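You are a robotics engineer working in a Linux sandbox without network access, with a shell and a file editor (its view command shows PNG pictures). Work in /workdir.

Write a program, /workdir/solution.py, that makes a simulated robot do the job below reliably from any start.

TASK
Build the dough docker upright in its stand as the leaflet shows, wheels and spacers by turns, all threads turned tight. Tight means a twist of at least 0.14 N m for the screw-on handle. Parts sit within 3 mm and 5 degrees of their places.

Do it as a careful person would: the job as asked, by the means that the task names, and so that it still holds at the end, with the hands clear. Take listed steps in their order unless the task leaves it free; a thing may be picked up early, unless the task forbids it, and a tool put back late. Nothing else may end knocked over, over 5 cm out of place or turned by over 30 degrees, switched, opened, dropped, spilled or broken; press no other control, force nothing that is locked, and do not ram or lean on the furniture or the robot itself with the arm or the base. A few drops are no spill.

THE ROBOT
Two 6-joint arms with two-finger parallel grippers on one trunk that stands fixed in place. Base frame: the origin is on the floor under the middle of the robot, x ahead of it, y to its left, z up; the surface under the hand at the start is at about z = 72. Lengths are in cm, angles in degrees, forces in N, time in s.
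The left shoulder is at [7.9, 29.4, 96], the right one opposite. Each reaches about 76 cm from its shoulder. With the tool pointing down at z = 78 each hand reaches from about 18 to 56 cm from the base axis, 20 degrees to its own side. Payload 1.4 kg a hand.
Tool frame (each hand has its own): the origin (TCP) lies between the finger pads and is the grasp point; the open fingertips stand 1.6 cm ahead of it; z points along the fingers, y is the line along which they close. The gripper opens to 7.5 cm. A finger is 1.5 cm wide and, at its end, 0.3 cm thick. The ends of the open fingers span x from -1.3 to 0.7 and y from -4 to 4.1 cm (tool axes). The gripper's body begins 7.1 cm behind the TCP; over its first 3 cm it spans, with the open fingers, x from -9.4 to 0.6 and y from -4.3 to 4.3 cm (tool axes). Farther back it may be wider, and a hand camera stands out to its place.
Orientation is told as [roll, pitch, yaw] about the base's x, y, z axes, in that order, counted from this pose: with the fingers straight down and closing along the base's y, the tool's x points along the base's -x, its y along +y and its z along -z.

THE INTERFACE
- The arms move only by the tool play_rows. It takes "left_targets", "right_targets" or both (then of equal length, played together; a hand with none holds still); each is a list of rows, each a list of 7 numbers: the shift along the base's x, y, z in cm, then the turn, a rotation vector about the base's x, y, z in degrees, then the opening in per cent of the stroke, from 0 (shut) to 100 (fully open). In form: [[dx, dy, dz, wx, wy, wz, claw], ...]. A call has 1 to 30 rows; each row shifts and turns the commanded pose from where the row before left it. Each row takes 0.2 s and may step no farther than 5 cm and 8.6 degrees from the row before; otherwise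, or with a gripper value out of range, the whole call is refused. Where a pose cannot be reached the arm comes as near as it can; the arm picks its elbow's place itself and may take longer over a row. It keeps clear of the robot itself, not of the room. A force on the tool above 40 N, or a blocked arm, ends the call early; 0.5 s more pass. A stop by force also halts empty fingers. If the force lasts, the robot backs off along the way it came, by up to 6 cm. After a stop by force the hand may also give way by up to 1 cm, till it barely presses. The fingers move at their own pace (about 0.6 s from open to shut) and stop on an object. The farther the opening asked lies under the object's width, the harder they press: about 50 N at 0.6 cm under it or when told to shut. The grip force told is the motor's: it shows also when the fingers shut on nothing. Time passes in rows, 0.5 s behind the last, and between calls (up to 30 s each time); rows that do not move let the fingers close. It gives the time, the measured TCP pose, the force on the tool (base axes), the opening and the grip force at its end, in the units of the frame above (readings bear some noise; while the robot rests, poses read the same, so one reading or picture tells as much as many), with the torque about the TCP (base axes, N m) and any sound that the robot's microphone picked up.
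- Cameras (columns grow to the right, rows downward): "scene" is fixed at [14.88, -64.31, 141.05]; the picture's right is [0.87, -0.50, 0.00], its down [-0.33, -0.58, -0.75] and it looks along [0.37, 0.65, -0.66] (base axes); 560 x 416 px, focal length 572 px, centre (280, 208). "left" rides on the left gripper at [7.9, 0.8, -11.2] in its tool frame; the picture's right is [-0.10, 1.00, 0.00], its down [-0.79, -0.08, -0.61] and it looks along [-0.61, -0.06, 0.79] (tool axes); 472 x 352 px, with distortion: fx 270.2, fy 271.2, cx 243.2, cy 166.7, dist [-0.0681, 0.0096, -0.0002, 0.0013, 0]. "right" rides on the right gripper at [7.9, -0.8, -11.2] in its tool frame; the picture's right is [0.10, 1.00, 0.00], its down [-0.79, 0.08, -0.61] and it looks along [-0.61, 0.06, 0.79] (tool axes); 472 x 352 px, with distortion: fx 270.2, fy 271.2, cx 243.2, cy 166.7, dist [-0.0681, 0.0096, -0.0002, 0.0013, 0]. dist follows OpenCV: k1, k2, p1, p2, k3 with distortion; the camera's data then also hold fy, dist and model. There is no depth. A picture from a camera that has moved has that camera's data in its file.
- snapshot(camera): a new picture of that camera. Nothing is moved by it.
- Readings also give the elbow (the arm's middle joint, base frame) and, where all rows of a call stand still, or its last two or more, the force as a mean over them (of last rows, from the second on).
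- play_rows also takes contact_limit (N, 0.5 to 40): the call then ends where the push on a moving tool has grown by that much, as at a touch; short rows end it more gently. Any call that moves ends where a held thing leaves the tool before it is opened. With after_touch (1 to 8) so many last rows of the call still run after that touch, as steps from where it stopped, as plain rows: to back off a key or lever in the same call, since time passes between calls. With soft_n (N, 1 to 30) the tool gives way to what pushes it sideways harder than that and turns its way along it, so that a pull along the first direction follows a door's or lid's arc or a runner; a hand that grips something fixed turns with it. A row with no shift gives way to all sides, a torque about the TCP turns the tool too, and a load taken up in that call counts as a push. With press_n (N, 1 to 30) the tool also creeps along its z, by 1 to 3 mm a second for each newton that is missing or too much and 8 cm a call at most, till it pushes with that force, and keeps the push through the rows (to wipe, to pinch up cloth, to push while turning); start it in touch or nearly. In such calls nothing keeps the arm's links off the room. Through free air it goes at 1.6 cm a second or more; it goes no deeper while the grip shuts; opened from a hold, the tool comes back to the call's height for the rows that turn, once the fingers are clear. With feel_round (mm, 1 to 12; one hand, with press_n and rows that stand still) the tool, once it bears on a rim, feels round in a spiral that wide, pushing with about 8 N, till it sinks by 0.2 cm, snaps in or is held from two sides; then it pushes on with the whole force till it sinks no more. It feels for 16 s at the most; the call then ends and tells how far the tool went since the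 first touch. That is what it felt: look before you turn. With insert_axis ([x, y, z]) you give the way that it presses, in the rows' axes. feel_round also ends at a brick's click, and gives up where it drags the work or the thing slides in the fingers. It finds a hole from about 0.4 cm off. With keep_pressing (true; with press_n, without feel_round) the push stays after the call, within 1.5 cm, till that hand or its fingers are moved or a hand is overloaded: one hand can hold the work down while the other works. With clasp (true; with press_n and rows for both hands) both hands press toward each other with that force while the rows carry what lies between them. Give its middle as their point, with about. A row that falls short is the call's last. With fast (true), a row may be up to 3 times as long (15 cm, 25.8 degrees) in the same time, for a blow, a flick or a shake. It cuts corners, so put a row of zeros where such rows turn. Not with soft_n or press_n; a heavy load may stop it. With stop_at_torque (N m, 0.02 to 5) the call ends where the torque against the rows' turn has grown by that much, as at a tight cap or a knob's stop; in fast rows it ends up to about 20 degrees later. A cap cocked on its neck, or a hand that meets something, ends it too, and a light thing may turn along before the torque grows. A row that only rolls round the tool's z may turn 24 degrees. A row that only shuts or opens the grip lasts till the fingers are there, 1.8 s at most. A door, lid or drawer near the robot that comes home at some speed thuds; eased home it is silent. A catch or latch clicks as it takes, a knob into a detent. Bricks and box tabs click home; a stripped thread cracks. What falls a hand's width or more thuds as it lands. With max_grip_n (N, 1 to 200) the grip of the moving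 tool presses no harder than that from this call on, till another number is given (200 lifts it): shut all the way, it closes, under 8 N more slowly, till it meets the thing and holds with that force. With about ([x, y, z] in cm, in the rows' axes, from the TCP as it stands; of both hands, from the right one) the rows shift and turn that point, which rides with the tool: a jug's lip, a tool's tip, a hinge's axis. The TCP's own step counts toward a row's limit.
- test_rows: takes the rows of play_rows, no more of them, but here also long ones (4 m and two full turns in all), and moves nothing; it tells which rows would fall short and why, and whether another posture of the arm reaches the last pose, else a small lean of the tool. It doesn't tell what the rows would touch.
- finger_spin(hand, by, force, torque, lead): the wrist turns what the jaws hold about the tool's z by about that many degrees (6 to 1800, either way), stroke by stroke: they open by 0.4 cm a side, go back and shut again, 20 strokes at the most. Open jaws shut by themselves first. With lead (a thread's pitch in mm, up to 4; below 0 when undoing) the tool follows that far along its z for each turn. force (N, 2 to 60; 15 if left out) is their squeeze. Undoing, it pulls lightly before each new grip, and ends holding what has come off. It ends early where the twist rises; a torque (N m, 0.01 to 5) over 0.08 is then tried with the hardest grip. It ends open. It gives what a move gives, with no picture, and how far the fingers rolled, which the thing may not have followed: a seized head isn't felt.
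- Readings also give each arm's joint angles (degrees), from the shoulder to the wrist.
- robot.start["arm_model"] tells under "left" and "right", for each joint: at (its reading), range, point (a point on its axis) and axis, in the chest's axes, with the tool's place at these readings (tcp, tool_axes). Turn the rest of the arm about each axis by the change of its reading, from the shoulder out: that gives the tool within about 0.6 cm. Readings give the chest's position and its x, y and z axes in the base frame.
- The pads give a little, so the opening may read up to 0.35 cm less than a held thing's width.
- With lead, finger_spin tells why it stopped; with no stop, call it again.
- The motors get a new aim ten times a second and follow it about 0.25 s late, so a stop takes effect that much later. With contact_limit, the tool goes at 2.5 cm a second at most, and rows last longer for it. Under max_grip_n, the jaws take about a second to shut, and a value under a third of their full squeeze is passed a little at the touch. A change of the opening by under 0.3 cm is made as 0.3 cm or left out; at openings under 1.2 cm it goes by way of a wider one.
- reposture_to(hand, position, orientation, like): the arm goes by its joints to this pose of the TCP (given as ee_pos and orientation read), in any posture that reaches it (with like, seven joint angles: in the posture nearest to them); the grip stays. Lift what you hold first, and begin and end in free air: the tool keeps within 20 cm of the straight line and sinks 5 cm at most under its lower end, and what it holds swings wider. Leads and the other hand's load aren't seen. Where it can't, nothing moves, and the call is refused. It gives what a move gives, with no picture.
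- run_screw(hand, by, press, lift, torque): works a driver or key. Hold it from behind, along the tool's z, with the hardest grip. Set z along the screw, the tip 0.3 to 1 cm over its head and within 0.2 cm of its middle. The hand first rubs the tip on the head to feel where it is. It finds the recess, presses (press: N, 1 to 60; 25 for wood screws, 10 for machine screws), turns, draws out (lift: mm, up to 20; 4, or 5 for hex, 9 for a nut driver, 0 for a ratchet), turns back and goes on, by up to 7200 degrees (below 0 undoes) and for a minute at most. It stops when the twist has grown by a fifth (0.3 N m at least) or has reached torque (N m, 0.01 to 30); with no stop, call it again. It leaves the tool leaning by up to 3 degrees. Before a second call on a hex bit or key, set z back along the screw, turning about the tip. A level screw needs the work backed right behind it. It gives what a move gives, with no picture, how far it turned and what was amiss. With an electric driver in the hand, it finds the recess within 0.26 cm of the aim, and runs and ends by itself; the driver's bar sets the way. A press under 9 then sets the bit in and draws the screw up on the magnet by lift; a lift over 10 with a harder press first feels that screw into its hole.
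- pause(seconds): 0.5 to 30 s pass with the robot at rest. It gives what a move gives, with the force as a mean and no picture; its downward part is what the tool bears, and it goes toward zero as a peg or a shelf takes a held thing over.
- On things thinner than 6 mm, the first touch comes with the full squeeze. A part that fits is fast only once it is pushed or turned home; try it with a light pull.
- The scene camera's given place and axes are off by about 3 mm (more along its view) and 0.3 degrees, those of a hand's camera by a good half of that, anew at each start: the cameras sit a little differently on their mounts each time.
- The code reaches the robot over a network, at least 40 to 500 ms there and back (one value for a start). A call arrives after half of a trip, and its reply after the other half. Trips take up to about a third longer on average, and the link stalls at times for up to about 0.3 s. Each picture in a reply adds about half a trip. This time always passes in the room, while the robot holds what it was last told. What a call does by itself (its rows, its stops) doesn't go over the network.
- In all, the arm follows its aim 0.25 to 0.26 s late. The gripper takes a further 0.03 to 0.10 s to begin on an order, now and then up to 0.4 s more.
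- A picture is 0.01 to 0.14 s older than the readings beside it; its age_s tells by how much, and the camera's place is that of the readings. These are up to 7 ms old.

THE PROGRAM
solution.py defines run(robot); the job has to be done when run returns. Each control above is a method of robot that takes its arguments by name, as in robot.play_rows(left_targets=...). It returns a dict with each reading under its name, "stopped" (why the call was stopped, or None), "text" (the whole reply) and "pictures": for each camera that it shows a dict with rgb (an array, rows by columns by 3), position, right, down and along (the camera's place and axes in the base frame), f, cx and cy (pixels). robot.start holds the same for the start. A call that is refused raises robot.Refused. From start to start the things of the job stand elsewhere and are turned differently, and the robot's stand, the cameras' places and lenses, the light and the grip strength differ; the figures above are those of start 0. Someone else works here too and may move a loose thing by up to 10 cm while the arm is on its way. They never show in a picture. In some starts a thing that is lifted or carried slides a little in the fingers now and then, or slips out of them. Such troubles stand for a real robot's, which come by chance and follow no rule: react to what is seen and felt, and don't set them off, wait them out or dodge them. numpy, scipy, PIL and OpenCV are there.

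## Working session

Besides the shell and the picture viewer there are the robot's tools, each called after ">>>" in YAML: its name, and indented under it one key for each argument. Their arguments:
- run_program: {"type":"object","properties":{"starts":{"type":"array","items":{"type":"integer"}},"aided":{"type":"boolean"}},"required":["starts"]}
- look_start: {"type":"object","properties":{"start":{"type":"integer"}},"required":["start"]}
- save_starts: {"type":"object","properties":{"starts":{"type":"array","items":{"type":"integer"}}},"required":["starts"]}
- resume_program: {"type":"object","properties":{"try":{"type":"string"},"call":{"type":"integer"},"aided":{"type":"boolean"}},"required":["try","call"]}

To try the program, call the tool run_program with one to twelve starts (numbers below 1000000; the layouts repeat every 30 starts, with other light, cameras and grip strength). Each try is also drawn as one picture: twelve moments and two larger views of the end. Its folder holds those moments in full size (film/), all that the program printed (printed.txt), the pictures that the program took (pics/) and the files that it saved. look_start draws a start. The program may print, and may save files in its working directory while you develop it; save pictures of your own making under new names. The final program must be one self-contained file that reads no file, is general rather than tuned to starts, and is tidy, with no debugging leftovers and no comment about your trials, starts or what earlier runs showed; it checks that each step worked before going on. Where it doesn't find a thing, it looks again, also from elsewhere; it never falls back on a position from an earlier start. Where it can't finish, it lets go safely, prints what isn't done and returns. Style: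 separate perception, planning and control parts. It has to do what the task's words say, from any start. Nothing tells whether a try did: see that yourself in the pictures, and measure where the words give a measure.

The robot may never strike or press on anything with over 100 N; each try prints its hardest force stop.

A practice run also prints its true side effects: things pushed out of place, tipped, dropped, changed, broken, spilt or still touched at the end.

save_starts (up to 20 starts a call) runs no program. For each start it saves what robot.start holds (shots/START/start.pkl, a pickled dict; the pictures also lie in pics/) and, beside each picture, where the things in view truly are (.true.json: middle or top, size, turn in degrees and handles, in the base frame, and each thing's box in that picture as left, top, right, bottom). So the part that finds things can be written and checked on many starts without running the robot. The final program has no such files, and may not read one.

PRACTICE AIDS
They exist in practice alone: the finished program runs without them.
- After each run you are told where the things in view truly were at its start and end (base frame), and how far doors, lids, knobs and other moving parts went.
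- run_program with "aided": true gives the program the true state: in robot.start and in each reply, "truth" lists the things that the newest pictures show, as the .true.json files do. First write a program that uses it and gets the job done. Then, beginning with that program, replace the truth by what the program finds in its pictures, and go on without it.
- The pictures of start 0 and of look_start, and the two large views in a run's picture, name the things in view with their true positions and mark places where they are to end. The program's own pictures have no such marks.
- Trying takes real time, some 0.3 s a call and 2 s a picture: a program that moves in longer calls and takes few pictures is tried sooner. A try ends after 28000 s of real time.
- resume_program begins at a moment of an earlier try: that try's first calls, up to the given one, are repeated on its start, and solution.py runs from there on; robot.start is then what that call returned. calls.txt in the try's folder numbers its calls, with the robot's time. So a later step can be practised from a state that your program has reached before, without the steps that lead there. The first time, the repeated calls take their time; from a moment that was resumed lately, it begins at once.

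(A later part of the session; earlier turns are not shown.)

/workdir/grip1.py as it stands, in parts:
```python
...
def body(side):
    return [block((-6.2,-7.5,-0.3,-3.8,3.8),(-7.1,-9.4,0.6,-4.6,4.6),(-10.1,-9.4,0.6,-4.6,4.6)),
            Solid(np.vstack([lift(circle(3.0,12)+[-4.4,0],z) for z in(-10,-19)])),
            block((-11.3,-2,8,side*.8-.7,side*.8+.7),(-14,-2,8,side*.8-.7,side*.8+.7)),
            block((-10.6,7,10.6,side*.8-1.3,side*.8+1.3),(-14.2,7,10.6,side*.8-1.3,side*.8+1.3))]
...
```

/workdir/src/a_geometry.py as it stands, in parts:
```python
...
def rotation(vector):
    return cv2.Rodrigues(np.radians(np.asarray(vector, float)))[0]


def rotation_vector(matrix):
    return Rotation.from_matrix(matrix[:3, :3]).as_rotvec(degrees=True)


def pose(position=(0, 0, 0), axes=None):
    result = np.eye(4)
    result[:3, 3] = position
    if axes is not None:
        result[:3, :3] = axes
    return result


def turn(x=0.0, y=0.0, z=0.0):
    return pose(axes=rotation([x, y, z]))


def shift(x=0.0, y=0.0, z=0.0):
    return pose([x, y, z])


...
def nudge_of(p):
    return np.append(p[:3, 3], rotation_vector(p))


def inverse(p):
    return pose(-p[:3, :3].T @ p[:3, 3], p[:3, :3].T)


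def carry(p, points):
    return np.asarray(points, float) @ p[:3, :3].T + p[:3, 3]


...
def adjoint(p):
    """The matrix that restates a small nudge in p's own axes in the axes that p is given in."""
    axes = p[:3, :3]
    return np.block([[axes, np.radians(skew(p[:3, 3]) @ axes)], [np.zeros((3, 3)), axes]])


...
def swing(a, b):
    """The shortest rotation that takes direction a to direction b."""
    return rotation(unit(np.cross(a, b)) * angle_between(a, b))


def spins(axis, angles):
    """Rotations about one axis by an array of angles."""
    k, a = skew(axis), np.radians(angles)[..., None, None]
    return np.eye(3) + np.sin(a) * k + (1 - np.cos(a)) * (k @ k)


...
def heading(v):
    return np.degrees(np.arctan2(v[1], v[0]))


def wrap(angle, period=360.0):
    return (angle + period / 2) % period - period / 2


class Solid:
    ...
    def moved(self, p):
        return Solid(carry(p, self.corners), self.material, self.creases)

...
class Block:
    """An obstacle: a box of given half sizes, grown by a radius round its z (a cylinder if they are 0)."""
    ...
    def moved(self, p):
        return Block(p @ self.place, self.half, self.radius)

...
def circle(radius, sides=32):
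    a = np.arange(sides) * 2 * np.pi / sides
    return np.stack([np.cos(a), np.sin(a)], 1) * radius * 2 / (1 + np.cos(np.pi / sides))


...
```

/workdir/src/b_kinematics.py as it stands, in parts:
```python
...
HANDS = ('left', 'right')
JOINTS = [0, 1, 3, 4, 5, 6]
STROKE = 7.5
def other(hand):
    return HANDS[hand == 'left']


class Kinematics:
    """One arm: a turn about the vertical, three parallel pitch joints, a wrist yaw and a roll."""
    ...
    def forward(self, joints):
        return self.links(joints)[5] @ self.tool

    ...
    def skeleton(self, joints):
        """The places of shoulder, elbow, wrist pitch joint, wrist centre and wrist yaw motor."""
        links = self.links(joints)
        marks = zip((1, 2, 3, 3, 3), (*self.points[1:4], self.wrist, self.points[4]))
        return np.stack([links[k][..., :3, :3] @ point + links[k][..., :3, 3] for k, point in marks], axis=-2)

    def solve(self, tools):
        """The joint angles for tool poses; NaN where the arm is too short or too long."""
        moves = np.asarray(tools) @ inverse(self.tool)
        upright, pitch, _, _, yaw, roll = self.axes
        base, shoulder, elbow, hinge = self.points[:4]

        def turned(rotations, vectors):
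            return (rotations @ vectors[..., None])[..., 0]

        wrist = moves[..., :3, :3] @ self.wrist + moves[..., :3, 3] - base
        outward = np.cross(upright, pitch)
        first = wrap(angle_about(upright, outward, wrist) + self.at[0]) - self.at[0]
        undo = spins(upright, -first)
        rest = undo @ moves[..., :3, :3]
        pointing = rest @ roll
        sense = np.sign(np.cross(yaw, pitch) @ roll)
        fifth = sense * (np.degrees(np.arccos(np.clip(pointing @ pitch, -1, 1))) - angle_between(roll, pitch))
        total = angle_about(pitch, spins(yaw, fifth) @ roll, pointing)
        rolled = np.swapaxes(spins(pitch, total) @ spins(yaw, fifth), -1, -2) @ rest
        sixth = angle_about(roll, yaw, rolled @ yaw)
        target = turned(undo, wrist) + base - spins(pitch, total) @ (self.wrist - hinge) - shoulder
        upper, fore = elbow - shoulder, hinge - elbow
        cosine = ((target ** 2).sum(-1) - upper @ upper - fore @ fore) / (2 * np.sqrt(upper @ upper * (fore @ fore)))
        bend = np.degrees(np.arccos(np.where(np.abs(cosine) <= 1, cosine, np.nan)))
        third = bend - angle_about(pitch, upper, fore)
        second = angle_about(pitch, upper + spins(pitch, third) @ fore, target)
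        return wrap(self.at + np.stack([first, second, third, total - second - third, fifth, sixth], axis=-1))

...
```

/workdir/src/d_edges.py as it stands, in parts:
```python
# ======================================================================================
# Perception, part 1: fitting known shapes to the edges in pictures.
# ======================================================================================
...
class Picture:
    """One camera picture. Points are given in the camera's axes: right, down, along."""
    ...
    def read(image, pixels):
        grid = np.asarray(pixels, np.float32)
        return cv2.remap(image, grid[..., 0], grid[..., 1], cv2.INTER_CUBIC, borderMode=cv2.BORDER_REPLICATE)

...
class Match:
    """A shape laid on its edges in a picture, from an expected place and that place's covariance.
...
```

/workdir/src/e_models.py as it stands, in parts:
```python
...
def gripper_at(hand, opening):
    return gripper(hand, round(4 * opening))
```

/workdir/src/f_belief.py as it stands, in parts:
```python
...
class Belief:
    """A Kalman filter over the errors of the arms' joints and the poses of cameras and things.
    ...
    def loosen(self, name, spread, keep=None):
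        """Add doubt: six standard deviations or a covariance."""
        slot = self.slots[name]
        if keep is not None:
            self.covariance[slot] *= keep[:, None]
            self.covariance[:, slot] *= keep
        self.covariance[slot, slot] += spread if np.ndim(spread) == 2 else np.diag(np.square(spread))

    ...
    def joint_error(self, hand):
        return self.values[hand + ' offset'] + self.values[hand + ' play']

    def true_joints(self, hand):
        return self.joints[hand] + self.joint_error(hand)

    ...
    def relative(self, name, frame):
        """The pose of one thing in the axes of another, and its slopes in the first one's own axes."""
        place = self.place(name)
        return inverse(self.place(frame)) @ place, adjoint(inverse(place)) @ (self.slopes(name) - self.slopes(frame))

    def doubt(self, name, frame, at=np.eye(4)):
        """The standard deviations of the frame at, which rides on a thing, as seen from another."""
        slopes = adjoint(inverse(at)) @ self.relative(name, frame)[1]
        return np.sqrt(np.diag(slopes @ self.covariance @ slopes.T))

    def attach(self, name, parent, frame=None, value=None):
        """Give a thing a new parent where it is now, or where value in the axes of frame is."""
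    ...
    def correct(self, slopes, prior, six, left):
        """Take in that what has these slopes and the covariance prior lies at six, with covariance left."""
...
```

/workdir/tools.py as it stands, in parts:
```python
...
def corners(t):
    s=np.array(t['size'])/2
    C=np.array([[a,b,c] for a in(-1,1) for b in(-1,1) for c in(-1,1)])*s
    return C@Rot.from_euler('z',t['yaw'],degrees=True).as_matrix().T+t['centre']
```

```bash
cd /workdir && sed -i 's/outward = np.cross(upright, pitch)/outward = np.cross(pitch, UP)/' src/b_kinematics.py && cat > src/h_planning.py <<'E'


# ======================================================================================
# Planning: free postures, paths, grasps and viewpoints.
# ======================================================================================

FURNITURE = [box(200, 300, 60, TABLE).moved(shift(x=110)), box(28, 36, TABLE, 140)]
FAR = 4.0


def tool_axes(yaw, tilt, lean=0.0):
    """Fingers that point toward yaw, raised by tilt from straight down, the camera beneath them."""
    return spins(UP, yaw) @ spins([0, -1, 0], tilt) @ spins([1, 0, 0], lean) @ FINGERS_DOWN


def poses(positions, axes):
    result = np.zeros(axes.shape[:-2] + (4, 4))
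    result[..., :3, :3], result[..., :3, 3], result[..., 3, 3] = axes, positions, 1
    return result


def grid(*values):
    return [axis.ravel() for axis in np.meshgrid(*(np.asarray(v, float) for v in values), indexing='ij')]


def between(a, b, step):
    """Postures from a (left out) to b, no joint moving more than step from one to the next."""
    count = max(1, int(np.ceil(np.abs(b - a).max() / step)))
    return a + (b - a) * np.arange(1, count + 1)[:, None] / count


class Planner:
    def __init__(self, belief, openings):
        self.belief, self.kinematics, self.openings = belief, belief.kinematics, openings
        self.keep_out = []
        self.random = np.random.default_rng(0)

    def thing_blocks(self, name):
        return [block.moved(self.belief.place(name)) for block in self.belief.models[name].blocks]

    def held_by(self, hand):
        return [name for name in self.belief.models if self.belief.parents[name] == hand]

    def arm_blocks(self, hand, joints=None):
        joints = self.belief.true_joints(hand) if joints is None else joints
        tool, marks = self.kinematics[hand].forward(joints), self.kinematics[hand].skeleton(joints)
        blocks = [block.moved(tool) for block in gripper_at(hand, self.openings[hand]).blocks]
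        blocks += [rod(a, b, 4.0) for a, b in zip(marks, marks[1:])]
        return [Block(block.place, block.half + [0, 0, 1.5], block.radius + 1.5) for block in blocks]

    def obstacles(self, hand, ignore=(), other_arm=True):
        names = [name for name in self.belief.models if name not in ignore and self.belief.parents[name] != hand]
        blocks = FURNITURE + self.keep_out + [block for name in names for block in self.thing_blocks(name)]
        return blocks + (self.arm_blocks(other(hand)) if other_arm else [])

    def clearance(self, hand, joints, blocks, opening=None, with_load=True):
        """For each posture: the room round the fingers and what they hold, and round the rest of the arm."""
        kinematics = self.kinematics[hand]
        hand_model = gripper_at(hand, self.openings[hand] if opening is None else opening)
        load = [carry(self.belief.values[name], solid.corners[::2]) for name in self.held_by(hand) if with_load
                for solid in self.belief.models[name].shape.solids]
        front = np.vstack([hand_model.finger_skin, *load])
        tools, marks = kinematics.forward(joints), kinematics.skeleton(joints)
        links = np.concatenate([marks[:, 1:2] + (marks[:, 2:3] - marks[:, 1:2]) * np.linspace(0, 1, 7)[:, None], marks[:, 3:]], 1)
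        room = np.full((2, len(joints)), FAR)
        for k, points in enumerate((front, hand_model.body_skin)):
            middle = (points.min(0) + points.max(0)) / 2
            radius = np.linalg.norm(points - middle, axis=1).max()
            placed = points @ np.swapaxes(tools[:, :3, :3], 1, 2) + tools[:, None, :3, 3]
            for block in blocks:
                near = block.distance(tools[:, :3, :3] @ middle + tools[:, :3, 3]) - radius < room[k]
                if near.any():
                    room[k, near] = np.minimum(room[k, near], block.distance(placed[near]).min(1))
        for block in blocks:
            room[1] = np.minimum(room[1], block.distance(links).min(1) - 4.0)
        return room

    def path(self, hand, goal, margin=2.0):
        """Postures that lead to goal with margin all round, by way of up to two others; or None."""
        start, blocks = self.belief.true_joints(hand), self.obstacles(hand)
        kinematics = self.kinematics[hand]
        ends = self.clearance(hand, np.array([start, goal]), blocks).min(0) - 0.15
        spots = kinematics.forward(np.array([start, goal]))[:, :3, 3]

        def is_free(postures):
            away = np.linalg.norm(kinematics.forward(postures)[:, None, :3, 3] - spots, axis=2)
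            needed = np.minimum(margin, (ends + 0.15 * away).min(1))
            return np.all(self.clearance(hand, postures, blocks).min(0) >= needed)

        def raised(joints, shifts):
            tools = np.tile(kinematics.forward(joints), (len(shifts), 1, 1))
            tools[:, :3, 3] += shifts
            return kinematics.solve(tools)

        routes = [[goal]]
        for spread in (2, 5, 10, 16):
            offsets = self.random.normal([-0.4, 0, 0.7], 0.6, (3, 25, 3)) * spread
            first, last, middle = raised(start, offsets[0]), raised(goal, offsets[1]), raised((start + goal) / 2, offsets[2])
            middle += self.random.normal(0, spread, middle.shape) * [0.5, 0, 0, 1, 1, 1]
            options = [[a, goal] for a in (*middle, *first[:8], *last[:8])] + [[a, b, goal] for a, b in zip(first, last)]
            options += [[a, m, b, goal] for a, m, b in zip(first, middle, last)] if spread > 5 else []
            options = [route for route in options if kinematics.slack(np.array(route[:-1])).min() > 2]
            routes += sorted(options, key=lambda route: np.abs(np.diff([start, *route], axis=0)).max(1).sum())
        for route in routes:
            legs = list(zip([start, *route], route))
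            if is_free(np.array(route)) and all(is_free(between(a, b, 1.5)) for a, b in legs):
                return np.vstack([between(a, b, 4.0) for a, b in legs])
        return None

    def line(self, hand, goal, step=1.5):
        """Postures that take the tool straight to a pose, as far as the arm can follow."""
        start = self.belief.place(hand)
        turning = rotation_vector(goal[:3, :3] @ start[:3, :3].T)
        way = goal[:3, 3] - start[:3, 3]
        count = max(1, int(np.ceil(max(np.linalg.norm(way) / step, np.linalg.norm(turning) / 6))))
        tools = [pose(start[:3, 3] + way * k / count, rotation(turning * k / count) @ start[:3, :3]) for k in range(1, count + 1)]
        postures = self.kinematics[hand].solve(tools)
        return postures[np.logical_and.accumulate(self.kinematics[hand].slack(postures) > -4)]

    def best_posture(self, hand, tools, cost, margin=2.5, blocks=None):
        """Of tool poses with these costs, the free postures, cheapest first."""
        joints = self.kinematics[hand].solve(tools)
        slack = self.kinematics[hand].slack(joints)
        cost = cost + np.maximum(15 - slack, 0) / 10
        order = [k for k in np.argsort(cost) if slack[k] > 4]
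        blocks = self.obstacles(hand) if blocks is None else blocks
        for first in range(0, len(order), 40):
            batch = joints[order[first:first + 40]]
            yield from batch[self.clearance(hand, batch, blocks).min(0) >= margin]

    def viewpoints(self, hand, target, distance, dip, toward=None, rise=8.0):
        """Free postures whose camera has target rise degrees above its axis, best first.

        It is wanted at this distance, looking down by dip degrees, and toward this heading if one is given.
        """
        mount = self.belief.values[hand + ' camera']
        ray = mount[:3, :3] @ rotation([rise, 0, 0]) @ UP
        outward = heading(target - self.kinematics[hand].points[0])
        yaw, tilt, away = grid(outward + np.arange(-100, 101, 10), np.arange(-35, 71, 5), distance * np.array([0.85, 1, 1.2, 1.45]))
        axes = tool_axes(yaw, tilt)
        sight = axes @ ray
        tools = poses(target - sight * away[:, None] - axes @ mount[:3, 3], axes)
        cost = np.abs(np.log(away / distance)) * 5 + np.abs(np.degrees(np.arcsin(-sight[:, 2])) - dip) / 20
        cost += np.abs(wrap(yaw - outward)) / 100 if toward is None else np.abs(wrap(yaw - toward)) / 25
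        return self.best_posture(hand, tools, cost)
E
cat > src/i_control.py <<'E'


# ======================================================================================
# Control, part 1: moving the arms to true poses, in spite of their friction.
# ======================================================================================

def tool_reading(reading, hand):
    axes = Rotation.from_euler('xyz', reading[hand + '_orientation'], degrees=True).as_matrix() @ FINGERS_DOWN
    return pose(reading[hand + '_ee_pos'], axes)


def step_between(a, b):
    """The shift and turn, in base axes, from one tool pose to another."""
    return np.append(b[:3, 3] - a[:3, 3], rotation_vector(b[:3, :3] @ a[:3, :3].T))


class Rig:
    """The robot's calls. It keeps the commanded poses and tells the belief of each reading."""

    BAND = np.array([0.35, 0.8, 0.5, 0.5, 0.55, 0.4])

    def __init__(self, robot):
        self.robot, self.reading = robot, dict(robot.start)
        self.kinematics = {hand: Kinematics(robot.start['arm_model'][hand], robot.start['chest position']) for hand in HANDS}
        self.aim = {hand: tool_reading(robot.start, hand) for hand in HANDS}
        self.belief = Belief(self.kinematics, {hand: self.kinematics[hand].solve(self.aim[hand]) for hand in HANDS})
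        self.openings = {hand: robot.start[hand + '_width'] for hand in HANDS}
        self.claw = {hand: 100.0 for hand in HANDS}
        self.sag = {hand: np.zeros(6) for hand in HANDS}
        self.band = {hand: self.BAND.copy() for hand in HANDS}
        self.mounts = {}

    def take_in(self, reply, moved=None, travel=0.0):
        self.reading = reply
        for hand in HANDS:
            self.openings[hand] = reply[hand + '_width']
            self.note_pose(hand, tool_reading(reply, hand), travel if hand == moved else 0.0)

    def note_pose(self, hand, tool, travel=0.0):
        joints = self.kinematics[hand].solve(tool)
        if np.isnan(joints).any():
            joints = np.array(self.reading[hand + '_joint angles'])[JOINTS]
        self.belief.moved(hand, joints, travel)

    def picture(self, camera):
        picture = Picture(self.robot.snapshot(camera=camera)['pictures'][camera])
        if camera in HANDS:
            self.note_pose(camera, picture.pose @ inverse(self.mounts[camera]))
        return picture

    def force(self, hand):
        return np.array(self.reading[hand + '_contact_force'])

    def play(self, hand, aims, pace=4.5, travel=0.0, **options):
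        """Command these tool poses, as the motors read them. Tells whether all were played."""
        stations = [self.aim[hand]]
        for aim in aims:
            start, step = stations[-1], step_between(stations[-1], aim)
            count = max(1, int(np.ceil(max(np.linalg.norm(step[:3]) / pace, np.linalg.norm(step[3:]) / 8.3))))
            stations += [pose(start[:3, 3] + step[:3] * k / count, rotation(step[3:] * k / count) @ start[:3, :3])
                         for k in range(1, count + 1)]
        for first in range(0, len(stations) - 1, 30):
            part = stations[first:first + 31]
            rows = [[*map(float, step_between(a, b)), self.claw[hand]] for a, b in zip(part, part[1:])]
            reply = self.robot.play_rows(**{hand + '_targets': rows}, **options)
            self.take_in(reply, hand, travel)
            self.aim[hand] = part[-1]
            if reply['stopped'] or 'as far as the arm can' in reply['text']:
                self.aim[hand] = self.nearest_station(part, tool_reading(reply, hand))
                return False
        return True

    @staticmethod
    def nearest_station(stations, tool):
        """Where a call that ended early has left the commanded pose: as far along as the tool got."""
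        scale, options = np.array([1, 1, 1, 0.2, 0.2, 0.2]), []
        for a, b in zip(stations, stations[1:]):
            step, got = step_between(a, b), step_between(a, tool)
            share = np.clip((step * scale) @ (got * scale) / ((step * scale) @ (step * scale) + 1e-9), 0, 1)
            options.append((np.linalg.norm((got - share * step) * scale),
                            pose(a[:3, 3] + share * step[:3], rotation(share * step[3:]) @ a[:3, :3])))
        return min(options, key=lambda option: option[0])[1]

    def lag(self, hand):
        return np.nan_to_num(self.kinematics[hand].solve(self.aim[hand]) - self.belief.joints[hand])

    def follow(self, hand, postures, free=True, **options):
        """Go through true postures. Each joint's command leads by what its friction takes."""
        goals = np.reshape(postures, (-1, 6)) - self.belief.joint_error(hand)
        if not len(goals):
            return False
        start, sag, band = self.belief.joints[hand], self.sag[hand], self.band[hand]
        side, run, commands = np.clip((self.lag(hand) - sag) / band, -1, 1), np.zeros(6), []
        steps = np.diff([start, *goals], axis=0)
        for goal, step in zip(goals, steps):
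            side = np.clip(side + np.sign(step) * np.maximum(np.abs(step) - 0.03, 0) / 0.05, -1, 1)
            run = np.where(run * step >= 0, run + step, step)
            commands.append(goal + sag + side * band)
        done = self.play(hand, self.kinematics[hand].forward(np.array(commands)), travel=np.abs(steps).sum(0), **options)
        if done and free:
            miss = np.clip(goals[-1] - self.belief.joints[hand], -1, 1) * (np.abs(run) > 0.6)
            self.sag[hand] = sag + 0.4 * miss
            self.band[hand] = np.clip(band + 0.15 * miss * side, 0.1, 1.5)
        self.debug = (hand, goals[-1], run, side, done and free)
        return done

    def set_fingers(self, hand, opening, **options):
        self.claw[hand] = float(np.clip(100 * opening / STROKE, 0, 100))
        return self.play(hand, [self.aim[hand]], **options)
E
cat > src/g_eyes.py <<'E'


# ======================================================================================
# Perception, part 4: finding things and keeping track of them.
# ======================================================================================

class Eyes:
    ENOUGH = 0.42

    def __init__(self, rig):
        self.rig, self.belief = rig, rig.belief
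        for camera, data in rig.robot.start['pictures'].items():
            place = Picture(data).pose
            if camera in HANDS:
                rig.mounts[camera] = inverse(self.belief.place(camera)) @ place
                self.belief.put(camera + ' camera', rig.mounts[camera], [0.2, 0.2, 0.45, 0.25, 0.25, 0.25], camera)
            else:
                self.belief.put(camera + ' camera', place, [0.3, 0.3, 0.8, 0.35, 0.35, 0.35])

    def snap(self, camera):
        picture = self.rig.picture(camera)
        picture.camera = camera + ' camera'
        return picture

    def blockers(self, picture, name=None):
        """What may stand between the camera and a thing."""
        belief, blockers = self.belief, []
        back = inverse(belief.place(picture.camera))
        for hand in HANDS:
            model = gripper_at(hand, self.rig.openings[hand])
            own = picture.camera == hand + ' camera'
            margin = 0.12 if own or belief.parents.get(name) == hand else 0.5
            blockers.append((model.fingers + model.body[:1 if own else 4], back @ belief.place(hand), margin))
        for thing, model in belief.models.items():
            if thing != name and model is not BOARD:
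                blockers.append((model.shape.solids, back @ belief.place(thing), 0.04))
        return blockers

    def match(self, picture, name):
        place, slopes = self.belief.relative(name, picture.camera)
        distance = np.linalg.norm(place[:3, 3])
        axes = place[:3, :3].T @ swing(UP, place[:3, 3])
        floor = np.diag(np.square([0, 0, 0, 0.2, 0.2, 0.2]))
        floor[:3, :3] = axes @ np.diag(np.square(distance * np.array([0.0005, 0.0005, 0.003]))) @ axes.T
        prior = slopes @ self.belief.covariance @ slopes.T + floor
        match = Match(picture, self.belief.models[name].shape, place, prior, self.blockers(picture, name))
        match.slopes = slopes
        return match

    def sight(self, picture, name, enough=None):
        """Refine the belief by one thing in one picture. Tells whether the thing was seen there."""
        match = self.match(picture, name)
        seen = match.support >= (enough or self.ENOUGH) and match.surprise < 40
        if seen:
            self.belief.correct(match.slopes, match.prior, match.nudge, match.covariance)
        self.note(picture, name, match, seen)
        return seen

    def note(self, picture, name, match, seen):
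        pass

    def look(self, camera, *names):
        picture = self.snap(camera)
        return [self.sight(picture, name) for name in names]
E
cat > devkit.py <<'E'
import os
LOG=[]
def _note(self,picture,name,match,seen):
    if not hasattr(picture,'number'):
        _note.n+=1; picture.number=_note.n; picture.marks=[]
    print('   see %3d %-6s %-9s %s sup %.2f len %4d share %.2f surp %5.1f'%(picture.number,picture.camera[:-7],name,'ok' if seen else 'NO',match.support,match.outline.length,match.outline.share,match.surprise),match.nudge)
    picture.marks.append((match.outline.pixels,seen))
    im=cv2.resize(picture.rgb[:,:,::-1].astype(np.uint8),None,fx=2,fy=2,interpolation=cv2.INTER_CUBIC)
    for px,ok in picture.marks:
        for u in px: cv2.circle(im,tuple(np.round(((u+.5)*2-.5)*16).astype(int)),8,(0,255,0) if ok else (0,0,255),-1,cv2.LINE_AA,4)
    cv2.imwrite('o%03d.jpg'%picture.number,im,[cv2.IMWRITE_JPEG_QUALITY,90])
_note.n=0
Eyes.note=_note
_follow=Rig.follow
def follow(self,hand,postures,**k):
    r=_follow(self,hand,postures,**k)
    if len(postures):
        h,goal,run,side,ok=self.debug
        LOG.append((h,goal,self.belief.joints[h].copy(),self.kinematics[h].solve(self.aim[h]),run,side,ok,self.sag[h].copy(),self.band[h].copy()))
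        e=self.belief.place(h)[:3,3]-self.kinematics[h].forward(goal+self.belief.joint_error(h))[:3,3]
        print('  go',h,'t',self.reading['time_s'],'p',self.belief.place(h)[:3,3],'miss',e,'dq',self.belief.joints[h]-goal,'F',self.force(h),'w',self.openings[h],self.reading['stopped'] or '')
    return r
Rig.follow=follow
def true_things(reply):
    T={}
    t=reply['truth']
    for t in t if isinstance(t,list) else t['things']: T.setdefault(t['name'],[]).append(t)
    return T
def extra(rig):
    return [l for l in rig.reading['text'].split('\n') if not l.startswith(('left_','right_','chest','time_s','left joints','right joints','truth'))]
E
cat > mk.sh <<'E'
#!/bin/sh
# usage: mk.sh probe.py  -> solution.py = sources + devkit + probe
cd /workdir; (cat src/*.py; echo; echo "import pickle,sys,time; np.set_printoptions(precision=2,suppress=True,linewidth=220)"; cat devkit.py; cat $1) > solution.py; python3 -c "import ast;ast.parse(open('solution.py').read())"
E
chmod +x mk.sh; cat > p1.py <<'E'
def seed(robot,B):
    T=true_things(robot.start)
    t=T['docker stand'][0]; B.put('stand',pose([*t['centre'][:2],72],rotation([0,0,t['yaw']])),[.5,.5,.02,.05,.05,2],model=STAND)
    t=T['docker spindle'][0]; B.put('spindle',pose([*t['centre'][:2],73],rotation([0,0,t['yaw']])),[.5,.5,.05,.3,.3,2],model=SPINDLE)
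    for n,k in(('spiked wheel board','wheel board'),('docker parts board','parts board')):
        t=T[n][0]; B.put(k,pose([*t['centre'][:2],72],rotation([0,0,t['yaw']+90])),[.5,.5,.02,.05,.05,2],model=BOARD)
    for n,k,m in(('spiked wheel','wheel',WHEEL),('red spacer','spacer',SPACER)):
        for i,t in enumerate(T[n]): B.put(f'{k} {i}',pose(t['centre'],rotation([0,0,t['yaw']])),[.5,.5,.05,.5,.5,3],model=m)
    t=T['screw-on handle'][0]; print(t)
    B.put('handle',pose(t['centre'],rotation([0,0,t['yaw']])@rotation([0,90,0]))@shift(z=-3.7),[.05,.5,.5,3,.5,.5],model=HANDLE)
def visit(rig,P,hand,views):
    for n,q in enumerate(views):
        path=P.path(hand,q)
        if path is not None: return rig.follow(hand,path)
        if n>3: break
    print('NO PATH')
def line(rig,P,hand,goal,**k): return rig.follow(hand,P.line(hand,goal),**k)
def settle(rig,P,hand,goal,tol=.15):
    for i in range(4):
        line(rig,P,hand,goal)
        if np.linalg.norm(rig.belief.place(hand)[:3,3]-goal[:3,3])<tol: break
def run(robot):
    rig=Rig(robot); B=rig.belief; eyes=Eyes(rig); P=Planner(B,rig.openings); seed(robot,B)
    at=lambda n:B.place(n)[:3,3]
    try:
        visit(rig,P,'right',P.viewpoints('right',at('parts board'),42,65))
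        visit(rig,P,'left',P.viewpoints('left',at('stand'),32,55)); eyes.look('left','stand')
        visit(rig,P,'left',P.viewpoints('left',at('stand'),26,35,toward=-70)); eyes.look('left','stand','spindle','parts board')
        visit(rig,P,'left',P.viewpoints('left',at('wheel board'),42,65)); eyes.look('left','wheel board',*[f'wheel {i}' for i in range(5)])
        visit(rig,P,'right',P.viewpoints('right',at('stand'),32,55)); eyes.look('right','stand')
        visit(rig,P,'right',P.viewpoints('right',at('parts board'),42,65)); eyes.look('right','parts board','spindle',*[f'spacer {i}' for i in range(4)],'handle')
        print({k:v for k,v in B.values.items() if v.ndim==1})
        # spindle
        h='right'; K=rig.kinematics[h]
        yaw,tilt=grid(np.arange(-180,180,10),[20,25,30,35])
        G=poses(np.c_[0*yaw,0*yaw,0*yaw+TIP-3.5],tool_axes(yaw,tilt)); S=B.place('spindle'); best=(-99,)
        for k in range(4):
            D=B.place('stand')@shift(z=SOCKET_FLOOR)@turn(z=90*k)
            sl=np.min([K.slack(K.solve(x)) for x in(S@G,shift(z=7)@S@G,S@G@shift(z=-5),D@G,shift(z=7)@D@G)],0)
            sc=np.minimum(sl,25)-tilt*.3-abs(K.solve(D@G)[:,5])*.1-abs(K.solve(S@G)[:,5])*.1; i=np.nanargmax(sc)
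            if sc[i]>best[0]: best=(sc[i],G[i],k,yaw[i],tilt[i],sl[i])
        _,G,k=best[:3]; print('grasp',best[2:])
        visit(rig,P,h,[K.solve(S@G@shift(z=-6))]); eyes.look(h,'spindle')
        settle(rig,P,h,B.place('spindle')@G); eyes.look(h,'spindle')
        print('rel',nudge_of(inverse(G)@B.relative(h,'spindle')[0]))
        rig.set_fingers(h,0); print(rig.openings,rig.reading['right_grasp_force'])
        B.attach('spindle',h); B.loosen('spindle',adjoint(G)@np.diag(np.square([.2,.3,.1,2,2,2]))@adjoint(G).T)
        line(rig,P,h,shift(z=5)@B.place(h),free=False); eyes.look(h,'spindle')
        goal=lambda z:B.place('stand')@shift(z=z)@turn(z=90*k)@inverse(B.values['spindle'])
        visit(rig,P,h,[K.solve(goal(SOCKET_TOP+3))])
        hd=heading(B.place(h)[:3,2])
        visit(rig,P,'left',P.viewpoints('left',at('stand')+[0,0,7],21,25,toward=hd-90))
        eyes.look('left','stand','spindle'); eyes.look(h,'spindle','stand')
        for i in range(3):
            settle(rig,P,h,goal(SOCKET_TOP+.6),.1); eyes.look('left','stand','spindle'); eyes.look(h,'spindle','stand')
            print('rel',nudge_of(turn(z=-90*k)@B.relative('spindle','stand')[0]),B.doubt('spindle','stand'))
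        line(rig,P,h,goal(SOCKET_TOP-1.5),free=False,contact_limit=5); print(extra(rig))
        eyes.look('left','stand','spindle'); print('rel',nudge_of(turn(z=-90*k)@B.relative('spindle','stand')[0]))
        if B.relative('spindle','stand')[0][2,3]>SOCKET_TOP-.5:
            rig.play(h,[rig.aim[h]]*2,press_n=10,feel_round=4,insert_axis=[0,0,-1]); print(extra(rig),rig.reading['time_s'],at(h))
            eyes.look('left','stand','spindle'); print('rel',nudge_of(turn(z=-90*k)@B.relative('spindle','stand')[0]))
        line(rig,P,h,shift(z=-5)@B.place(h),free=False,contact_limit=12); print(extra(rig))
        eyes.look('left','stand','spindle'); print('rel',nudge_of(turn(z=-90*k)@B.relative('spindle','stand')[0]))
        rig.set_fingers(h,4); print(extra(rig)); B.attach('spindle','stand'); B.loosen('spindle',[.1,.1,.3,1,1,1])
        line(rig,P,h,B.place(h)@shift(z=-6)); eyes.look('left','stand','spindle'); eyes.look(h,'spindle','stand'); print('rel',nudge_of(turn(z=-90*k)@B.relative('spindle','stand')[0]))
    finally:
        pickle.dump(LOG,open('lag.pkl','wb'))
E
./mk.sh p1.py
```

```text
(no output)
```

>>> run_program:
  starts: [0]
  aided: true

```text
start 0: the program ran to its end; ended at 82 s after 50 calls; force stops 0; side effects: none; picture: runs/010_start0/film.png
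truly, at the start (base frame, cm): docker stand middle [43.4, 7.6, 74.6], turned -30.0 degrees; docker spindle middle [40.6, -26.4, 83.9], turned -88.0 degrees; spiked wheel middle [32.1, 27.2, 73.9], turned -109.0 degrees; red spacer middle [51.2, -29.5, 73.5], turned -88.0 degrees; spiked wheel middle [34.3, 38.2, 73.9], turned -27.0 degrees; red spacer middle [27.0, -9.5, 73.5], turned 71.0 degrees; spiked wheel middle [54.8, 47.5, 73.9], turned -63.0 degrees; red spacer middle [26.1, -16.3, 73.5], turned -21.0 degrees; spiked wheel middle [45.8, 43.8, 73.9], turned -158.0 degrees; red spacer middle [46.9, -25.3, 73.5], turned -43.0 degrees; spiked wheel middle [48.8, 34.5, 73.9], turned 156.0 degrees; screw-on handle middle [45.7, -20.2, 74.2], turned 102.0 degrees; docker parts board middle [38.3, -19.5, 73.7], turned -88.0 degrees; spiked wheel board middle [43.2, 39.1, 72.5], turned -91.0 degrees; docker leaflet middle [69.8, -14.8, 85.3], turned -90.0 degrees
truly, at the end (base frame, cm): docker stand middle [43.4, 7.6, 74.6], turned -30.0 degrees; docker spindle middle [43.4, 7.6, 84.1], turned -30.0 degrees; spiked wheel middle [32.1, 27.2, 73.9], turned -109.0 degrees; red spacer middle [51.2, -29.5, 73.5], turned -88.0 degrees; spiked wheel middle [34.3, 38.2, 73.9], turned -27.0 degrees; red spacer middle [27.0, -9.5, 73.5], turned 71.0 degrees; spiked wheel middle [54.8, 47.5, 73.9], turned -63.0 degrees; red spacer middle [26.1, -16.3, 73.5], turned -21.0 degrees; red spacer middle [46.9, -25.3, 73.5], turned -43.0 degrees; spiked wheel middle [48.8, 34.5, 73.9], turned 156.0 degrees; screw-on handle middle [45.7, -20.2, 74.2], turned 102.0 degrees; spiked wheel board middle [43.2, 39.1, 72.5], turned -91.0 degrees; docker parts board middle [38.3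, -19.5, 73.7], turned -88.0 degrees; docker leaflet middle [69.8, -14.8, 85.3], turned -90.0 degrees
are 0.00 surp   0.0 [0. 0. 0. 0. 0. 0.]
rel [ 0.02 -0.11  5.7  -0.43 -0.05  0.14] [0.1  0.13 0.13 0.27 0.31 0.45]
  go right t 55.0 p [43.01  7.4  95.17] miss [-0.14 -0.11  1.44] dq [ 0.03  0.71 -4.71  4.68  0.01 -0.17] F [-2.2 -2.1 -2.2] w 0.89 stopped in row 1 (right hand): the force on the tool changed by as much as was asked; the commanded pose now lies on the row's line, as far along as the tool got
["stopped in row 1 (right hand): the force on the tool changed by as much as was asked; the commanded pose now lies on the row's line, as far along as the tool got"]
   see  17 left   stand     ok sup 0.84 len  711 share 0.75 surp   2.2 [ 0.01  0.07  0.    0.04 -0.04  0.13]
   see  17 left   spindle   ok sup 0.81 len  335 share 0.52 surp   1.7 [-0.08  0.09  0.15 -0.    0.02 -0.09]
rel [-0.13 -0.3   5.26 -0.57  0.1   0.08]
['the right tool went since the first touch: [0.04, -0.06, -0.03]'] 75.7 [42.98  7.45 91.03]
   see  18 left   stand     ok sup 0.82 len  649 share 0.67 surp   1.3 [ 0.02  0.04  0.01  0.1  -0.    0.08]
   see  18 left   spindle   ok sup 0.43 len  329 share 0.49 surp  39.7 [-0.44 -1.18  0.31 -1.39  0.64  0.03]
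rel [-0.45  0.78  1.24  5.46  0.39  0.11]
  go right t 78.4 p [42.96  7.54 91.18] miss [0.23 0.42 5.15] dq [-0.18 -6.13  0.31  0.4  -1.01  0.41] F [-2.1 -1.5  0.3] w 0.89 stopped in row 2 (right hand): the force on the tool changed by as much as was asked; the commanded pose now lies on the row's line, as far along as the tool got
["stopped in row 2 (right hand): the force on the tool changed by as much as was asked; the commanded pose now lies on the row's line, as far along as the tool got"]
   see  19 left   stand     ok sup 0.79 len  697 share 0.72 surp   0.7 [ 0.01  0.04  0.    0.1  -0.04  0.1 ]
   see  19 left   spindle   NO sup 0.17 len  420 share 0.62 surp   1.1 [ 0.    0.01 -0.1   0.17  0.01 -0.08]
rel [-0.1   3.66  1.8  11.83 -0.39  0.28]
[]
  go right t 81.4 p [41.36  4.51 95.9 ] miss [0.4  0.34 0.41] dq [ -0.7   -3.32   7.33 -10.68  -1.93   0.43] F [3.3 2.4 0.4] w 4.01 
   see  20 left   stand     ok sup 0.78 len  697 share 0.72 surp   0.2 [ 0.01 -0.    0.    0.05 -0.05  0.06]
   see  20 left   spindle   NO sup 0.19 len  400 share 0.61 surp   1.8 [-0.04  0.17  0.33 -0.55  0.57  0.3 ]
   see  21 right  spindle   ok sup 0.78 len  339 share 0.39 surp   7.6 [-0.26 -0.6   0.29 -0.77  1.81  0.09]
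   see  21 right  stand     NO sup 0.00 len    0 share 0.00 surp   0.0 [0. 0. 0. 0. 0. 0.]
rel [-0.17  3.29  2.08 11.29  1.07  0.46]
```

```bash
cd /workdir && cut -c1-200 runs/010_start0/printed.txt | head -75
```

```text
{'name': 'screw-on handle', 'centre': [45.7, -20.2, 74.2], 'size': [2.4, 2.4, 7.4], 'yaw': 102.0, 'tilt': 90, 'foot_top_z': [73.0, 75.4]}
  go right t 2.1 p [ 26.57 -24.92  97.28] miss [-0.1  -0.14  0.07] dq [-0.25 -0.38  0.18  0.11 -0.01 -0.22] F [4.1 0.9 0.9] w 7.5 
  go left t 4.5 p [36.64 14.16 87.73] miss [-0.16  0.02 -0.08] dq [ 0.02 -0.12  0.37 -0.11 -0.18 -0.08] F [ 0.  -0.5  2. ] w 7.5 
   see   1 left   stand     ok sup 0.87 len  657 share 0.94 surp   2.2 [ 0.45  0.57 -0.37  0.17 -0.07  5.39]
  go left t 7.6 p [40.68 16.36 80.06] miss [-0.04  0.08 -0.11] dq [-0.09  0.15  0.06 -0.06  0.05  0.12] F [0.  0.  1.9] w 7.5 
   see   2 left   stand     ok sup 0.80 len  684 share 0.92 surp   1.6 [ 0.19 -0.1   0.05 -0.48  0.48  0.15]
   see   2 left   spindle   NO sup 0.00 len   22 share 0.07 surp   0.0 [0. 0. 0. 0. 0. 0.]
   see   2 left   parts board ok sup 0.94 len  236 share 0.44 surp   1.3 [ 0.02 -0.2   0.1   0.03  0.06  0.52]
  go left t 11.4 p [30.62 37.23 97.28] miss [0.03 0.03 0.12] dq [ 0.01 -0.17 -0.12  0.03  0.09 -0.  ] F [-2.9 -1.3 -2.6] w 7.5 
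   see   3 left   wheel board ok sup 0.95 len  471 share 0.62 surp   4.2 [-0.73  0.93 -0.1   0.58  0.3   0.61]
   see   3 left   wheel 0   ok sup 0.75 len  525 share 1.00 surp   1.0 [-0.38 -0.33 -0.08 -0.12  0.1   0.15]
   see   3 left   wheel 1   ok sup 0.81 len  484 share 1.00 surp   0.9 [-0.34  0.26  0.04  0.18  0.27 -0.04]
   see   3 left   wheel 2   ok sup 0.81 len  293 share 1.00 surp   0.3 [-0.23  0.16  0.01  0.16  0.01  0.01]
   see   3 left   wheel 3   ok sup 0.81 len  350 share 1.00 surp   0.3 [-0.1  -0.19  0.01 -0.19 -0.   -0.11]
   see   3 left   wheel 4   ok sup 0.82 len  337 share 1.00 surp   0.1 [ 0.09 -0.14  0.    0.02 -0.05 -0.03]
  go right t 16.1 p [37.44  0.28 87.73] miss [-0.15  0.1  -0.05] dq [ 0.22  0.16 -0.16  0.2   0.02  0.23] F [-4.8 -5.6 -1. ] w 7.5 
   see   4 right  stand     ok sup 0.89 len  628 share 0.93 surp   3.8 [-1.64  1.67  0.35  3.19  3.96 -2.78]
  go right t 20.2 p [ 26.28 -25.14  97.26] miss [ 0.03 -0.02  0.03] dq [ 0.09 -0.16  0.04 -0.11  0.2  -0.02] F [2.6 1.9 1.4] w 7.5 
   see   5 right  parts board ok sup 0.86 len  503 share 0.67 surp  24.0 [-0.87 -0.56  0.18 -0.85 -0.87 -0.6 ]
   see   5 right  spindle   ok sup 0.73 len  288 share 0.73 surp   2.4 [ 0.44 -0.55 -0.08  0.07  0.33 -0.53]
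   see   5 right  spacer 0  NO sup 0.00 len    0 share 0.00 surp   0.0 [0. 0. 0. 0. 0. 0.]
   see   5 right  spacer 1  ok sup 0.89 len  110 share 1.00 surp   0.2 [ 0.06  0.19  0.    0.   -0.12 -0.04]
   see   5 right  spacer 2  ok sup 0.86 len  116 share 1.00 surp   0.2 [-0.22 -0.04 -0.02  0.08 -0.02  0.02]
   see   5 right  spacer 3  ok sup 0.78 len   30 share 0.36 surp   1.8 [ 0.04 -0.74 -0.02 -0.    0.01 -0.25]
   see   5 right  handle    ok sup 0.77 len  134 share 0.91 surp  11.9 [-0.06  0.37 -1.8  -0.3   0.02  0.03]
{'left offset': array([-0.25, -0.41,  0.3 ,  0.34, -0.89, -6.34]), 'left play': array([ 0.12,  0.01, -0.09, -0.16, -0.34,  0.02]), 'right offset': array([ 0.72,  1.55, -1.84,  2.53,  3.84, -2.24]), 'r
grasp (0, np.float64(90.0), np.float64(30.0), np.float64(25.087185047291285))
  go right t 23.5 p [ 37.34 -26.81  96.49] miss [ 0.07 -0.05  0.01] dq [-0.08 -0.03  0.07 -0.23 -0.06 -0.43] F [2.3 1.2 0.6] w 7.5 
   see   6 right  spindle   ok sup 0.71 len  416 share 0.57 surp   4.3 [ 0.32  0.23  0.33  0.1   0.04 -0.41]
  go right t 25.4 p [ 40.33 -26.69  91.31] miss [ 0.02 -0.02 -0.07] dq [ 0.04  0.28 -0.18  0.14  0.21  0.18] F [-0.4  0.9  1.7] w 7.5 
   see   7 right  spindle   ok sup 0.76 len  561 share 0.62 surp   6.6 [ 0.1   0.02 -0.09 -0.89  0.01 -0.15]
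rel [-0.13  0.05  0.03  0.09 -0.61  0.09]
{'left': 7.5, 'right': 0.89} 49.8
  go right t 28.7 p [ 39.9  -26.76  95.49] miss [-0.49 -0.05 -0.6 ] dq [0.05 0.46 0.42 0.74 0.1  0.06] F [-0.3  0.2 -3.5] w 0.89 
   see   8 right  spindle   ok sup 0.76 len  507 share 0.57 surp   0.6 [-0.12  0.15  0.08  0.34 -0.21 -0.03]
  go right t 33.8 p [43.19  7.25 97.62] miss [-0.28 -0.13 -0.58] dq [0.12 0.16 0.73 0.2  0.1  0.23] F [-3.1 -2.6 -3.6] w 0.89 
  go left t 39.7 p [38.06 12.38 81.28] miss [-0.14  0.04 -0.21] dq [-0.1   0.27  0.    0.22 -0.28  0.07] F [1.4 0.1 0.5] w 7.5 
   see   9 left   stand     ok sup 0.83 len  798 share 0.84 surp   2.4 [ 0.32 -0.12  0.09  0.36 -0.19 -0.12]
   see   9 left   spindle   ok sup 0.90 len  194 share 0.30 surp   3.0 [ 0.41  0.19  0.43  0.57 -0.39 -0.81]
   see  10 right  spindle   ok sup 0.72 len  508 share 0.57 surp   1.7 [-0.03 -0.    0.    0.05  0.07 -0.  ]
   see  10 right  stand     NO sup 0.00 len    0 share 0.00 surp   0.0 [0. 0. 0. 0. 0. 0.]
  go right t 41.6 p [43.16  7.38 95.27] miss [-0.05 -0.11 -0.43] dq [-0.1   0.09  0.69 -0.32 -0.1   0.18] F [6.  5.9 4. ] w 0.89 
  go right t 42.5 p [43.11  7.28 95.22] miss [-0.15 -0.25 -0.6 ] dq [ 0.01  0.26  0.59  0.2   0.26 -0.2 ] F [-4.2 -3.7 -4.4] w 0.89 
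  go right t 43.4 p [43.19  7.63 95.73] miss [-0.07  0.1  -0.08] dq [ 0.04  0.17 -0.11  0.01 -0.17  0.37] F [-0.3  0.3 -2.9] w 0.89 
  go right t 44.3 p [43.38  7.48 95.67] miss [ 0.12 -0.05 -0.15] dq [-0.09  0.21 -0.05 -0.06  0.04 -0.41] F [4.2 4.1 0. ] w 0.89 
   see  11 left   stand     ok sup 0.83 len  741 share 0.79 surp   0.2 [ 0.02 -0.   -0.    0.11  0.02  0.04]
   see  11 left   spindle   ok sup 0.79 len  314 share 0.50 surp   0.8 [-0.06 -0.03  0.05 -0.21 -0.01  0.36]
   see  12 right  spindle   ok sup 0.71 len  508 share 0.56 surp   6.3 [-0.01 -0.06  0.08  0.5   0.03 -0.01]
   see  12 right  stand     NO sup 0.00 len    0 share 0.00 surp   0.0 [0. 0. 0. 0. 0. 0.]
rel [ 0.07  0.11  5.74 -0.15 -0.13  0.59] [0.11 0.13 0.12 0.29 0.32 0.62]
  go right t 45.9 p [43.18  7.44 95.6 ] miss [-0.03 -0.06 -0.23] dq [-0.05  0.16  0.14  0.06 -0.12 -0.1 ] F [2.8 2.8 0. ] w 0.89 
  go right t 46.8 p [43.28  7.65 96.2 ] miss [0.07 0.14 0.36] dq [ 0.05  0.14 -0.95  0.42 -0.01  0.09] F [ 1.4 -0.6 -2.1] w 0.89 
  go right t 47.9 p [43.31  7.38 95.67] miss [ 0.1  -0.13 -0.16] dq [-0.16  0.18 -0.    0.06  0.05 -0.08] F [7.4 7.  0.3] w 0.89 
  go right t 48.7 p [43.09  7.42 95.45] miss [-0.12 -0.08 -0.38] dq [0.03 0.25 0.24 0.15 0.03 0.03] F [ 1.   1.6 -0.8] w 0.89 
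   see  13 left   stand     ok sup 0.82 len  737 share 0.77 surp   0.3 [ 0.02  0.01  0.01  0.09 -0.04  0.09]
   see  13 left   spindle   ok sup 0.69 len  334 share 0.52 surp   3.3 [-0.11  0.09 -0.15 -0.01  0.13 -0.54]
   see  14 right  spindle   ok sup 0.73 len  487 share 0.54 surp   3.3 [-0.   -0.05  0.06  0.3   0.01 -0.03]
   see  14 right  stand     NO sup 0.00 len    0 share 0.00 surp   0.0 [0. 0. 0. 0. 0. 0.]
rel [-0.23 -0.03  5.33 -0.51  0.3  -0.55] [0.1  0.11 0.12 0.26 0.31 0.51]
  go right t 50.4 p [43.18  7.44 95.38] miss [ 0.01 -0.09 -0.46] dq [-0.14  0.21  0.58 -0.35 -0.24 -0.17] F [4.  4.9 0.5] w 0.89 
  go right t 51.2 p [43.02  7.45 95.69] miss [-0.15 -0.09 -0.15] dq [ 0.12  0.26 -0.31  0.68  0.25  0.04] F [-1.3 -0.9 -3.8] w 0.89 
  go right t 52.1 p [43.24  7.46 95.59] miss [ 0.07 -0.07 -0.25] dq [-0.16  0.31 -0.05  0.04 -0.12  0.09] F [-2.7 -2.1 -3.1] w 0.89 
  go right t 53.1 p [43.03  7.5  95.56] miss [-0.14 -0.04 -0.28] dq [0.14 0.08 0.35 0.01 0.21 0.07] F [6.1 5.8 1.3] w 0.89 
   see  15 left   stand     ok sup 0.83 len  742 share 0.78 surp   0.2 [ 0.03 -0.    0.01  0.09 -0.03  0.05]
   see  15 left   spindle   ok sup 0.78 len  314 share 0.50 surp   2.3 [ 0.16 -0.05  0.14 -0.07 -0.18  0.19]
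   see  16 right  spindle   ok sup 0.72 len  477 share 0.53 surp   2.2 [-0.   -0.04  0.05  0.26  0.    0.  ]
   see  16 right  stand     NO sup 0.00 len    0 share 0.00 surp   0.0 [0. 0. 0. 0. 0. 0.]
rel [ 0.02 -0.11  5.7  -0.43 -0.05  0.14] [0.1  0.13 0.13 0.27 0.31 0.45]
  go right t 55.0 p [43.01  7.4  95.17] miss [-0.14 -0.11  1.44] dq [ 0.03  0.71 -4.71  4.68  0.01 -0.17] F [-2.2 -2.1 -2.2] w 0.89 stopped in row 1 (right hand): the force on the tool changed by as m
["stopped in row 1 (right hand): the force on the tool changed by as much as was asked; the commanded pose now lies on the row's line, as far along as the tool got"]
   see  17 left   stand     ok sup 0.84 len  711 share 0.75 surp   2.2 [ 0.01  0.07  0.    0.04 -0.04  0.13]
   see  17 left   spindle   ok sup 0.81 len  335 share 0.52 surp   1.7 [-0.08  0.09  0.15 -0.    0.02 -0.09]
rel [-0.13 -0.3   5.26 -0.57  0.1   0.08]
['the right tool went since the first touch: [0.04, -0.06, -0.03]'] 75.7 [42.98  7.45 91.03]
   see  18 left   stand     ok sup 0.82 len  649 share 0.67 surp   1.3 [ 0.02  0.04  0.01  0.1  -0.    0.08]
```

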